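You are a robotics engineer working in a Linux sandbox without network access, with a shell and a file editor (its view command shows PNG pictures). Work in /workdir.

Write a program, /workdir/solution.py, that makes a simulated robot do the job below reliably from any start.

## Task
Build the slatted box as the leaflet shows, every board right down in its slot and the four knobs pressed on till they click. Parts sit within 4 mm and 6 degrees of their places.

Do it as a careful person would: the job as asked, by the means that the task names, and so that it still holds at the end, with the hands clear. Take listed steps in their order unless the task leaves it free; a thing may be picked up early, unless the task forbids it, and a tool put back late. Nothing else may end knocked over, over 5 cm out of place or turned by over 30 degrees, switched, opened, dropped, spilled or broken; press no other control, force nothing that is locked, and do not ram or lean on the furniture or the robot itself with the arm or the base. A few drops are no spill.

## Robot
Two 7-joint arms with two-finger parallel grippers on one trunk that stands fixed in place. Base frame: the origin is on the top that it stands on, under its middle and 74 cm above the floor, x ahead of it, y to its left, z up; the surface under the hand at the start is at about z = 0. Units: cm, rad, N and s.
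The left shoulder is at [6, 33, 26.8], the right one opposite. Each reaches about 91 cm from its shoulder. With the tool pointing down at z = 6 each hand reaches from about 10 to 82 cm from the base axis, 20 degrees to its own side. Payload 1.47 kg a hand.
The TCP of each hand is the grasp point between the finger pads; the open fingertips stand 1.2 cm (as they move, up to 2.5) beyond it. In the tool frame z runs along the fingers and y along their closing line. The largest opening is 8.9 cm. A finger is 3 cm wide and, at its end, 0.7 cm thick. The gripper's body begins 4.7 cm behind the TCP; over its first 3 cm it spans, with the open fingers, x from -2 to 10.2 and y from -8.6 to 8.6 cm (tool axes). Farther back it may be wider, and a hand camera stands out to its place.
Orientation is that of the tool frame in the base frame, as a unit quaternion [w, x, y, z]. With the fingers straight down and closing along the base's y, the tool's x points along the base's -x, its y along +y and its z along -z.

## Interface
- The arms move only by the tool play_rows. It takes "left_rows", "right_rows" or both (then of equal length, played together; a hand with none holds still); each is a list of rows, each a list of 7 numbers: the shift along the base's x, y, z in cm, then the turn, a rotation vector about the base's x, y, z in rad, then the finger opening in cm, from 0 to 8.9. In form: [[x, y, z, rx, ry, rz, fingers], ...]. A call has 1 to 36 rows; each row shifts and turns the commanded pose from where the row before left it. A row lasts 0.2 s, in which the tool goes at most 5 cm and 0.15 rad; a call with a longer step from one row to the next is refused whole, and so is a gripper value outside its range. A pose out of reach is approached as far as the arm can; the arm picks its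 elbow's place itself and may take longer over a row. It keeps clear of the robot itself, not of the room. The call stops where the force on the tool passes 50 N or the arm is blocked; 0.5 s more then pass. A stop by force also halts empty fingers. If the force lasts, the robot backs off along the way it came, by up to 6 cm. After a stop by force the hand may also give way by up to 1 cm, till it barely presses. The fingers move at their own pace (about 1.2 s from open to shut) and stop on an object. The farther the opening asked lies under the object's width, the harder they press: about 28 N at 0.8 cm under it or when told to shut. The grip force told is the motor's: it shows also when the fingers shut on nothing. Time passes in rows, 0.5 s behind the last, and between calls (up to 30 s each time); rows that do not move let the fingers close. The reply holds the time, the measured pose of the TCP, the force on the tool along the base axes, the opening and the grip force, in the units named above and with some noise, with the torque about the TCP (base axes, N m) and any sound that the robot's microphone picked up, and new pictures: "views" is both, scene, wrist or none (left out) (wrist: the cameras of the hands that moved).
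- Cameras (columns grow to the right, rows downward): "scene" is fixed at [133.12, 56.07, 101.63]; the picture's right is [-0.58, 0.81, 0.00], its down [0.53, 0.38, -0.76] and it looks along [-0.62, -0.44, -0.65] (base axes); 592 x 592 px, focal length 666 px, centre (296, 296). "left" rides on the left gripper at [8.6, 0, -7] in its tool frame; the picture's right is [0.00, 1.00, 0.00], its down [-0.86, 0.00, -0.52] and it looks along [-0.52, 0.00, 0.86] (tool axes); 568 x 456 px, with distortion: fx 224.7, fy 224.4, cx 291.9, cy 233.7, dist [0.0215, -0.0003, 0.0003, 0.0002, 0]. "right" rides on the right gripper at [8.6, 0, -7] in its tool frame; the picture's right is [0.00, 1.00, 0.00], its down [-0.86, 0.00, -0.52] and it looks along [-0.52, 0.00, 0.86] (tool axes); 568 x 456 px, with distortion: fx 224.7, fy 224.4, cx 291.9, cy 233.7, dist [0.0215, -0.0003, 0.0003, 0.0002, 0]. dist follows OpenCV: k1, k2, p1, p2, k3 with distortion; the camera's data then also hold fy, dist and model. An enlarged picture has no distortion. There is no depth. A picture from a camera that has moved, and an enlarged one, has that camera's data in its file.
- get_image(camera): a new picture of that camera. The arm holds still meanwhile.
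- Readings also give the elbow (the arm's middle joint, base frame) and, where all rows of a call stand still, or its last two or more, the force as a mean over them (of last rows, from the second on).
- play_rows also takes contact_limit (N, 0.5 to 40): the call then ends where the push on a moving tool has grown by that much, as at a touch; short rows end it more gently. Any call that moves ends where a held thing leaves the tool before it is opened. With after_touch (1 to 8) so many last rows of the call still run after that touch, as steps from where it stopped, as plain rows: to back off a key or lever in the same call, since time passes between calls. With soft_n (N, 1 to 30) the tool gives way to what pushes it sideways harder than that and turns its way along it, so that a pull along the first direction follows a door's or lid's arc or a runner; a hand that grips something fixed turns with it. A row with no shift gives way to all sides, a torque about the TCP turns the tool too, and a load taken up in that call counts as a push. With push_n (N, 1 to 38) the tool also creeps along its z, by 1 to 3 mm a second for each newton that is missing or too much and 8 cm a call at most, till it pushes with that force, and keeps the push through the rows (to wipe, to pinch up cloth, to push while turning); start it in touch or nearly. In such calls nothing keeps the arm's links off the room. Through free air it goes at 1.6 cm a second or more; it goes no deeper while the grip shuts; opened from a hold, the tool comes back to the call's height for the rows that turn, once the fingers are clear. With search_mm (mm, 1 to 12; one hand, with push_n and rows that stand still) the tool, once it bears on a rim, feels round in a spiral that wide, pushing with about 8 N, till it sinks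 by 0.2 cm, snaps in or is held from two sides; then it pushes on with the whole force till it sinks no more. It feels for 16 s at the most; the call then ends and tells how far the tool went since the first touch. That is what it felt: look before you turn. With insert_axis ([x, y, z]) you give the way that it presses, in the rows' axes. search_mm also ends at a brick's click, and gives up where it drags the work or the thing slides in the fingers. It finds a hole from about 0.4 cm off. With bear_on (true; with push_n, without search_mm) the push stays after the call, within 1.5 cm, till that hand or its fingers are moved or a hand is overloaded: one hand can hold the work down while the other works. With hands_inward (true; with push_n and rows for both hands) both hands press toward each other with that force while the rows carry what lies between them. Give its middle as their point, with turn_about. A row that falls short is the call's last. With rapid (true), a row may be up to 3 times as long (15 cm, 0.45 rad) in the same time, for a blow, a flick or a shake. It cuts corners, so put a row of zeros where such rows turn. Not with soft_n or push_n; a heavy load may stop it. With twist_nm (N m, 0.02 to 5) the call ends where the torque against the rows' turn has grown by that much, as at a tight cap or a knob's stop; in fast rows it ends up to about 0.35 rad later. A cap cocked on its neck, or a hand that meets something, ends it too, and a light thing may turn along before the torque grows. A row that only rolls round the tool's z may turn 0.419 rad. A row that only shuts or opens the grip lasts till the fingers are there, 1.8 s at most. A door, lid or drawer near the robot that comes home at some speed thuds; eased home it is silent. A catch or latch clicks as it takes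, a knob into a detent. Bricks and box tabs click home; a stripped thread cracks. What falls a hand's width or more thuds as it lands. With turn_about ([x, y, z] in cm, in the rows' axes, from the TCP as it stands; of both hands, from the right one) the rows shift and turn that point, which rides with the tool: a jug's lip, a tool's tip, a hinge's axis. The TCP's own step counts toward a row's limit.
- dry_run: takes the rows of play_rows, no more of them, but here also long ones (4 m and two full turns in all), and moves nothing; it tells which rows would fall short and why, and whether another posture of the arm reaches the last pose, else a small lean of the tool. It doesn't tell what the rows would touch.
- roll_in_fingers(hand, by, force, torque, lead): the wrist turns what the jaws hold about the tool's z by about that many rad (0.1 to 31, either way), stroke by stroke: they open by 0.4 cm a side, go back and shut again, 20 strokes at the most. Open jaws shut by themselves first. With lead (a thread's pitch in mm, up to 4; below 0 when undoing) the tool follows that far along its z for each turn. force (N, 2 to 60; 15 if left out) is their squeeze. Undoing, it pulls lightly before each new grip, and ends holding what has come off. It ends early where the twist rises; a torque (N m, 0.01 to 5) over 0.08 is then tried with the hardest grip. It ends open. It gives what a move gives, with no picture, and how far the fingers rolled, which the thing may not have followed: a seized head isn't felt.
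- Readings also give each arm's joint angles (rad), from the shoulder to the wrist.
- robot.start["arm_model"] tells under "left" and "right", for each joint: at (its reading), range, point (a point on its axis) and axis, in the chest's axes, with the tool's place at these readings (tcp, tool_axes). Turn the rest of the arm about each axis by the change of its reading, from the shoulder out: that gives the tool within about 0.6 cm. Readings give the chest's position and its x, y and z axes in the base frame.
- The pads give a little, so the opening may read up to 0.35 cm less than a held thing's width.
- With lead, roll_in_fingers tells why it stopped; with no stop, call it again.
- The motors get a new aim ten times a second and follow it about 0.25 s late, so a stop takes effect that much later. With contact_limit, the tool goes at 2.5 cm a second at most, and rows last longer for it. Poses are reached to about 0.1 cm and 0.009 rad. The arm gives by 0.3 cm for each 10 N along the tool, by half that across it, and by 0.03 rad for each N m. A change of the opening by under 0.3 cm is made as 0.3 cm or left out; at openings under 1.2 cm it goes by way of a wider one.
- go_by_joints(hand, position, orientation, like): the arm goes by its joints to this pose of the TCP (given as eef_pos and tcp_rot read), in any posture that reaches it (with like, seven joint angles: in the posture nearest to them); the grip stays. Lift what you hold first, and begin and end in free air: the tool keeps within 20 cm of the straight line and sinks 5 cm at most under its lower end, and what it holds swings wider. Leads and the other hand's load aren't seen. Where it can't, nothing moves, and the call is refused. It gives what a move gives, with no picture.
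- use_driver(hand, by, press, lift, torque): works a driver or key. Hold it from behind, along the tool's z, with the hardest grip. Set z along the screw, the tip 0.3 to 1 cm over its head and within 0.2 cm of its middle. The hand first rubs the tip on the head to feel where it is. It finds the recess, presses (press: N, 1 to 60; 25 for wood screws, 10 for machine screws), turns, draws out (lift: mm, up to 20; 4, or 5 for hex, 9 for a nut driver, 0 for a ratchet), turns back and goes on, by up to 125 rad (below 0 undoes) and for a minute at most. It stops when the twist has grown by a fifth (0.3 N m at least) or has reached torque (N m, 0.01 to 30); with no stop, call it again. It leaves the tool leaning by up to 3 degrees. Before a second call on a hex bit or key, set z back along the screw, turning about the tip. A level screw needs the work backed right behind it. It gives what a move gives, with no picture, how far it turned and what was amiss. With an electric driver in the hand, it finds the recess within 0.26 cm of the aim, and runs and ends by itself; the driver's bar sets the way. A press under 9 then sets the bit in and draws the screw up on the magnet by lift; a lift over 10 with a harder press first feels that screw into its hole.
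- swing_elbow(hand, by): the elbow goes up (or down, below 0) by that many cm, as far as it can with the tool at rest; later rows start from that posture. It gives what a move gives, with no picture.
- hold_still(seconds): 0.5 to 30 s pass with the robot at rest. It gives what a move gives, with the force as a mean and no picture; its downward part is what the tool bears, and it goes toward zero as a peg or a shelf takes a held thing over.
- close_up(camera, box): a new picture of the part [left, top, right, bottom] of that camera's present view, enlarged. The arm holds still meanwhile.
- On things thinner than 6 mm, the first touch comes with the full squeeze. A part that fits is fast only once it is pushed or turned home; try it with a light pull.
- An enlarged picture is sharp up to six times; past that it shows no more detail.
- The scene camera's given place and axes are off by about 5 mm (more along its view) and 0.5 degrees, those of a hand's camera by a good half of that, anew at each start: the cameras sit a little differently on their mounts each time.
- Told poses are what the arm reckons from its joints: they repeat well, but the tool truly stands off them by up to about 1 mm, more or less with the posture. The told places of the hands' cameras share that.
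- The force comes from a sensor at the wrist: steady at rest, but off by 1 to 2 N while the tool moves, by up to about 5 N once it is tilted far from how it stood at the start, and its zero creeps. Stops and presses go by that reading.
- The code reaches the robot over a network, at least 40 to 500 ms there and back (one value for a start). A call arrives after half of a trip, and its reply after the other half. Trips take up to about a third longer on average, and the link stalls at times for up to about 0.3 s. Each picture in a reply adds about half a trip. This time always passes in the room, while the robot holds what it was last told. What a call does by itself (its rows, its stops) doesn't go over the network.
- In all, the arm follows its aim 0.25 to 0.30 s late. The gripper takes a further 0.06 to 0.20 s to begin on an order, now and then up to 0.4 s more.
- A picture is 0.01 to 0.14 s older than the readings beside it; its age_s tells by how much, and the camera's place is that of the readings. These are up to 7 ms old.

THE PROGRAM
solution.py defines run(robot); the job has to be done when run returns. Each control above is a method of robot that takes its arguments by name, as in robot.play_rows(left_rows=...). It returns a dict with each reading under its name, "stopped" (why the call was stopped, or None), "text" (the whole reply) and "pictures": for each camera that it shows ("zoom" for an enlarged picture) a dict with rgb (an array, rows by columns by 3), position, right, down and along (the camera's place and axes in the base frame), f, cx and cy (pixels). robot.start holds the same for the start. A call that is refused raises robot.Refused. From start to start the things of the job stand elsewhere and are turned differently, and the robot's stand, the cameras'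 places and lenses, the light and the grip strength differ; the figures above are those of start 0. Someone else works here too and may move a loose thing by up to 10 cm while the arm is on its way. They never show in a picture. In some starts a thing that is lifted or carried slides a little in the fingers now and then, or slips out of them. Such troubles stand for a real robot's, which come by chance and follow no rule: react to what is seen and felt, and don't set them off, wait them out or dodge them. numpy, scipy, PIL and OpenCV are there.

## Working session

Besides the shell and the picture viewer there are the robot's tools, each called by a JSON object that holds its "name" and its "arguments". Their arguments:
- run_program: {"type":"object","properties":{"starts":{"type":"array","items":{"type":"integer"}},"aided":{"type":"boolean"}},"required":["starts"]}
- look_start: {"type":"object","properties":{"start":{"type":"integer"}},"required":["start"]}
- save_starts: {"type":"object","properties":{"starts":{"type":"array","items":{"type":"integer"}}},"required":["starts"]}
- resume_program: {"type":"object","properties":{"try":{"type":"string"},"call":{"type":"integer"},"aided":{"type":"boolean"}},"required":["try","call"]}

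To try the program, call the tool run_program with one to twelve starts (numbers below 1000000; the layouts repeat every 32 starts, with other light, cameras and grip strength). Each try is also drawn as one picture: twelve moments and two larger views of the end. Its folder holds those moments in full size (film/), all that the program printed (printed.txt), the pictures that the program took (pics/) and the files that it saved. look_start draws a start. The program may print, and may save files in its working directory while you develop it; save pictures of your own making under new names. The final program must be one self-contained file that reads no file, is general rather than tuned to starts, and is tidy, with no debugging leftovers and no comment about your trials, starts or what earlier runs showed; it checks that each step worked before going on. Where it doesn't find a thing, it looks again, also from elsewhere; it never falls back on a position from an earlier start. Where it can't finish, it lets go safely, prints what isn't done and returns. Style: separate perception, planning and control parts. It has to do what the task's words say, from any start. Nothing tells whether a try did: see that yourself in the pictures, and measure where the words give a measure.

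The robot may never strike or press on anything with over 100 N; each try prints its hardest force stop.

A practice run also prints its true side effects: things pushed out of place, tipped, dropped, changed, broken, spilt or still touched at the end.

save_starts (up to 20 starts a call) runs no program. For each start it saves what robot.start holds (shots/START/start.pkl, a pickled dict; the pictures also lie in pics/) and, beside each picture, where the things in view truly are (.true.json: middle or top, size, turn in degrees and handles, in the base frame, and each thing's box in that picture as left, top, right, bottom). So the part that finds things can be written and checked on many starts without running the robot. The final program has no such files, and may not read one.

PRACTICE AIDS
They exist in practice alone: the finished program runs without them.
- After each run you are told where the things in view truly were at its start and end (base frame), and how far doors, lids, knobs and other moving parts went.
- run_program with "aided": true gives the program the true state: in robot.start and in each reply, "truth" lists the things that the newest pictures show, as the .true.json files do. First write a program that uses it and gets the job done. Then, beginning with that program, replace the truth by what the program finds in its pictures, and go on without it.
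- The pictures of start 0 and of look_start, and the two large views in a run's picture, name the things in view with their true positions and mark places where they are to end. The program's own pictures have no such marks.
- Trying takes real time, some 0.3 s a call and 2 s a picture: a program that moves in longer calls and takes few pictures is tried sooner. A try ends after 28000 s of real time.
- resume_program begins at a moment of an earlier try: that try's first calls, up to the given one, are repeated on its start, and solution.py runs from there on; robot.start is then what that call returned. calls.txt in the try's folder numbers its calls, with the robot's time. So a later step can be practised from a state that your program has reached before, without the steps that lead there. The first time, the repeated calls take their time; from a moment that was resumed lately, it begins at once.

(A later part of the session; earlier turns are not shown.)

View /workdir/pics/fin_248.png

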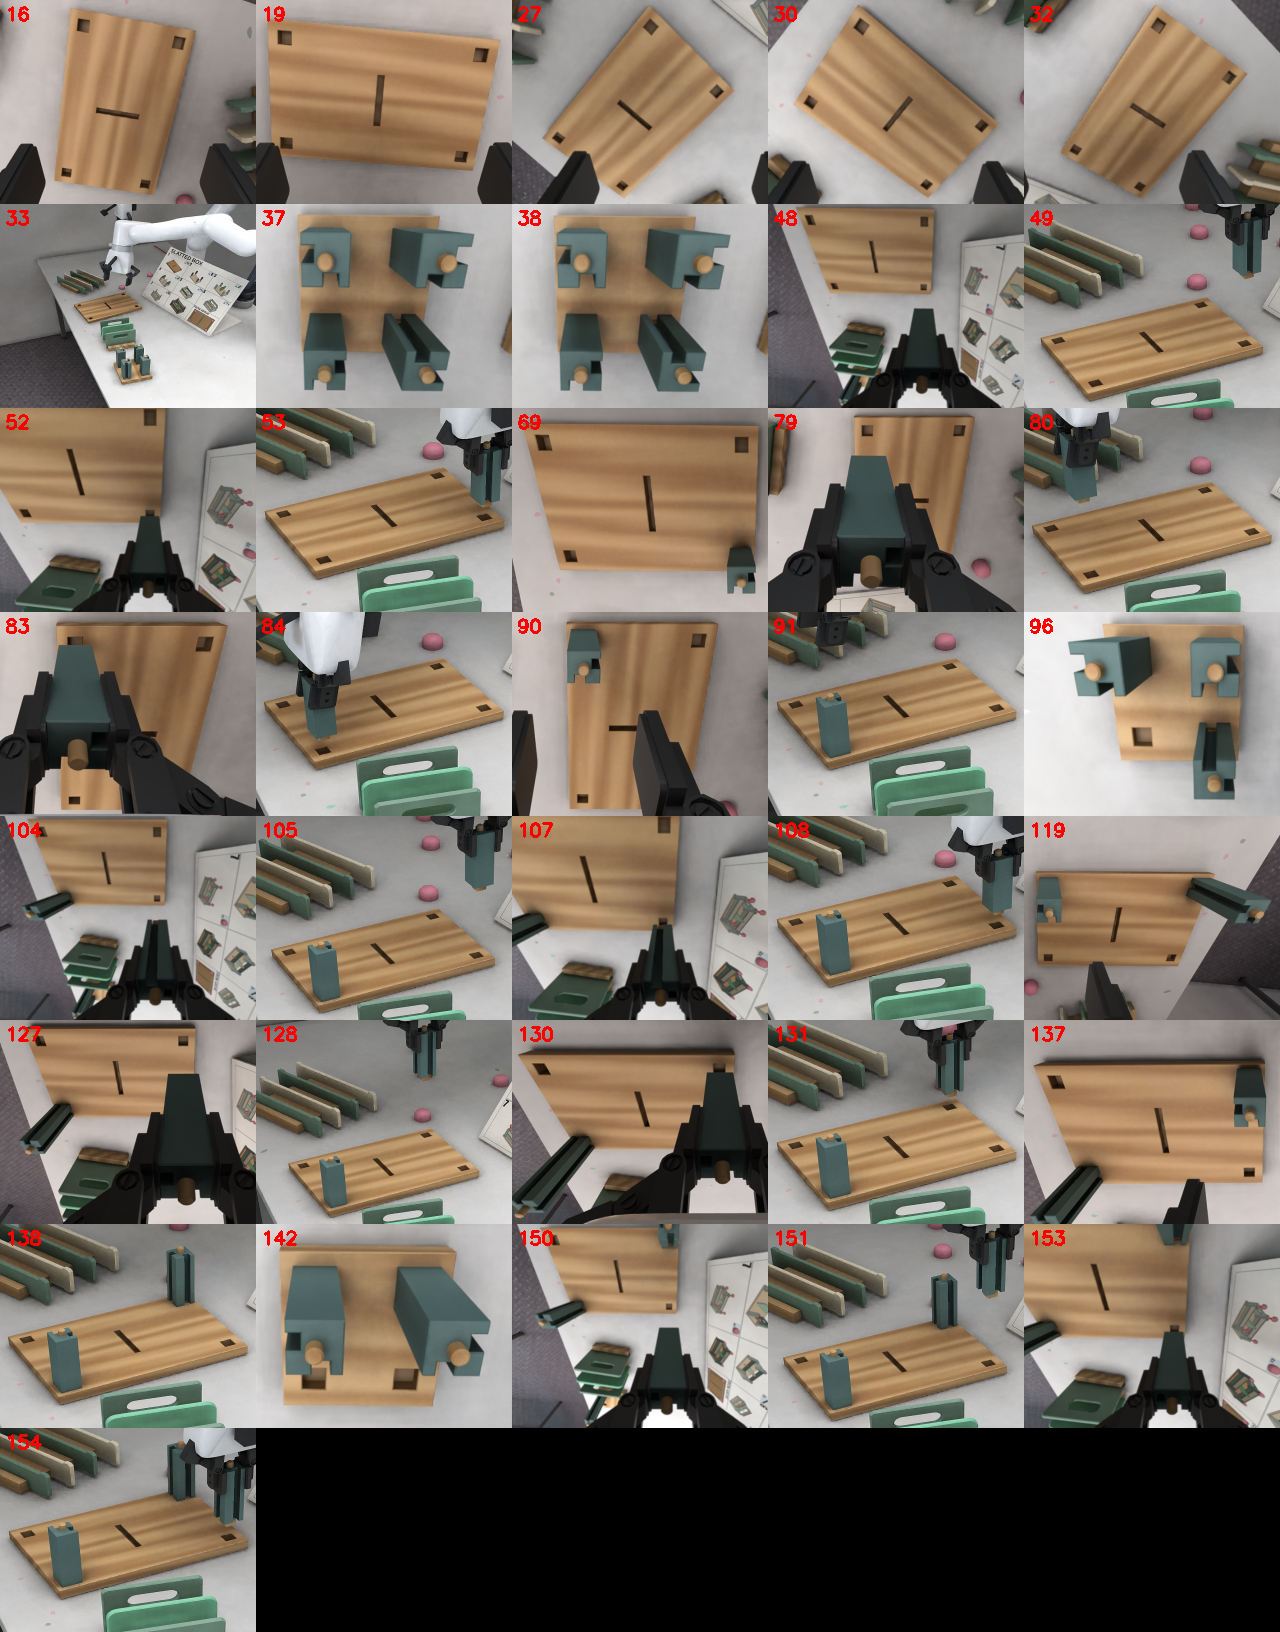

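View /workdir/pics/fin_250.png

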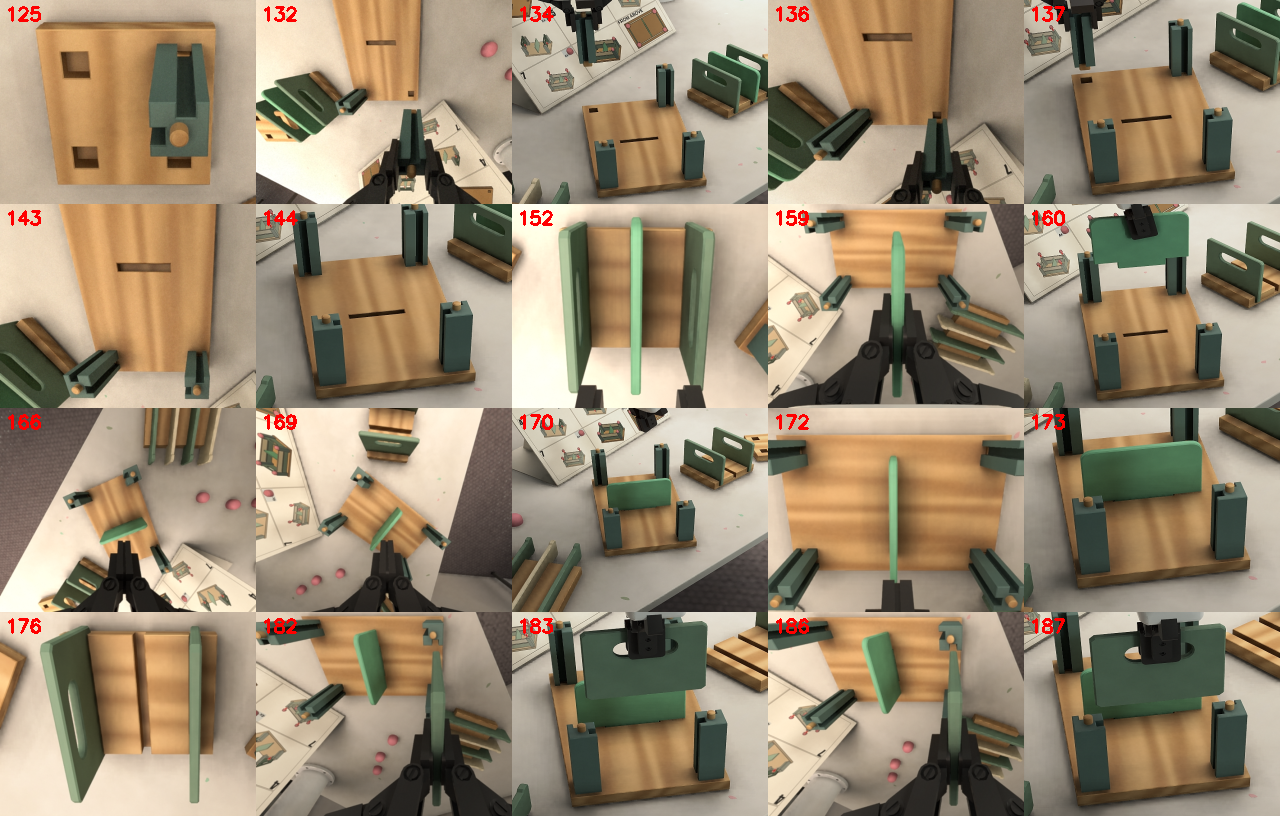

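View /workdir/pics/fin_250b.png

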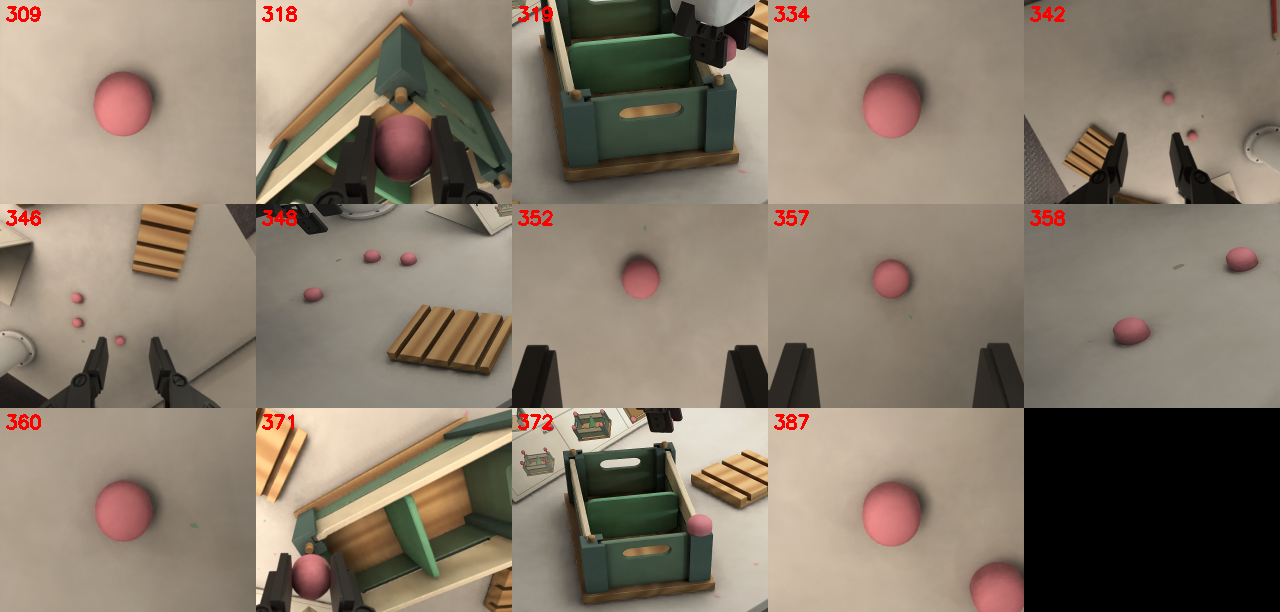

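```bash
cd /workdir && cmp solution.py runs/035_start250/solution.py && echo "solution.py is the tested file"; wc -c runs/035_start2*/printed.txt | tail -13
```

```text
solution.py is the tested file
0 runs/035_start239/printed.txt
0 runs/035_start240/printed.txt
0 runs/035_start241/printed.txt
0 runs/035_start242/printed.txt
0 runs/035_start243/printed.txt
0 runs/035_start244/printed.txt
0 runs/035_start245/printed.txt
0 runs/035_start246/printed.txt
0 runs/035_start247/printed.txt
0 runs/035_start248/printed.txt
0 runs/035_start249/printed.txt
0 runs/035_start250/printed.txt
0 total
```

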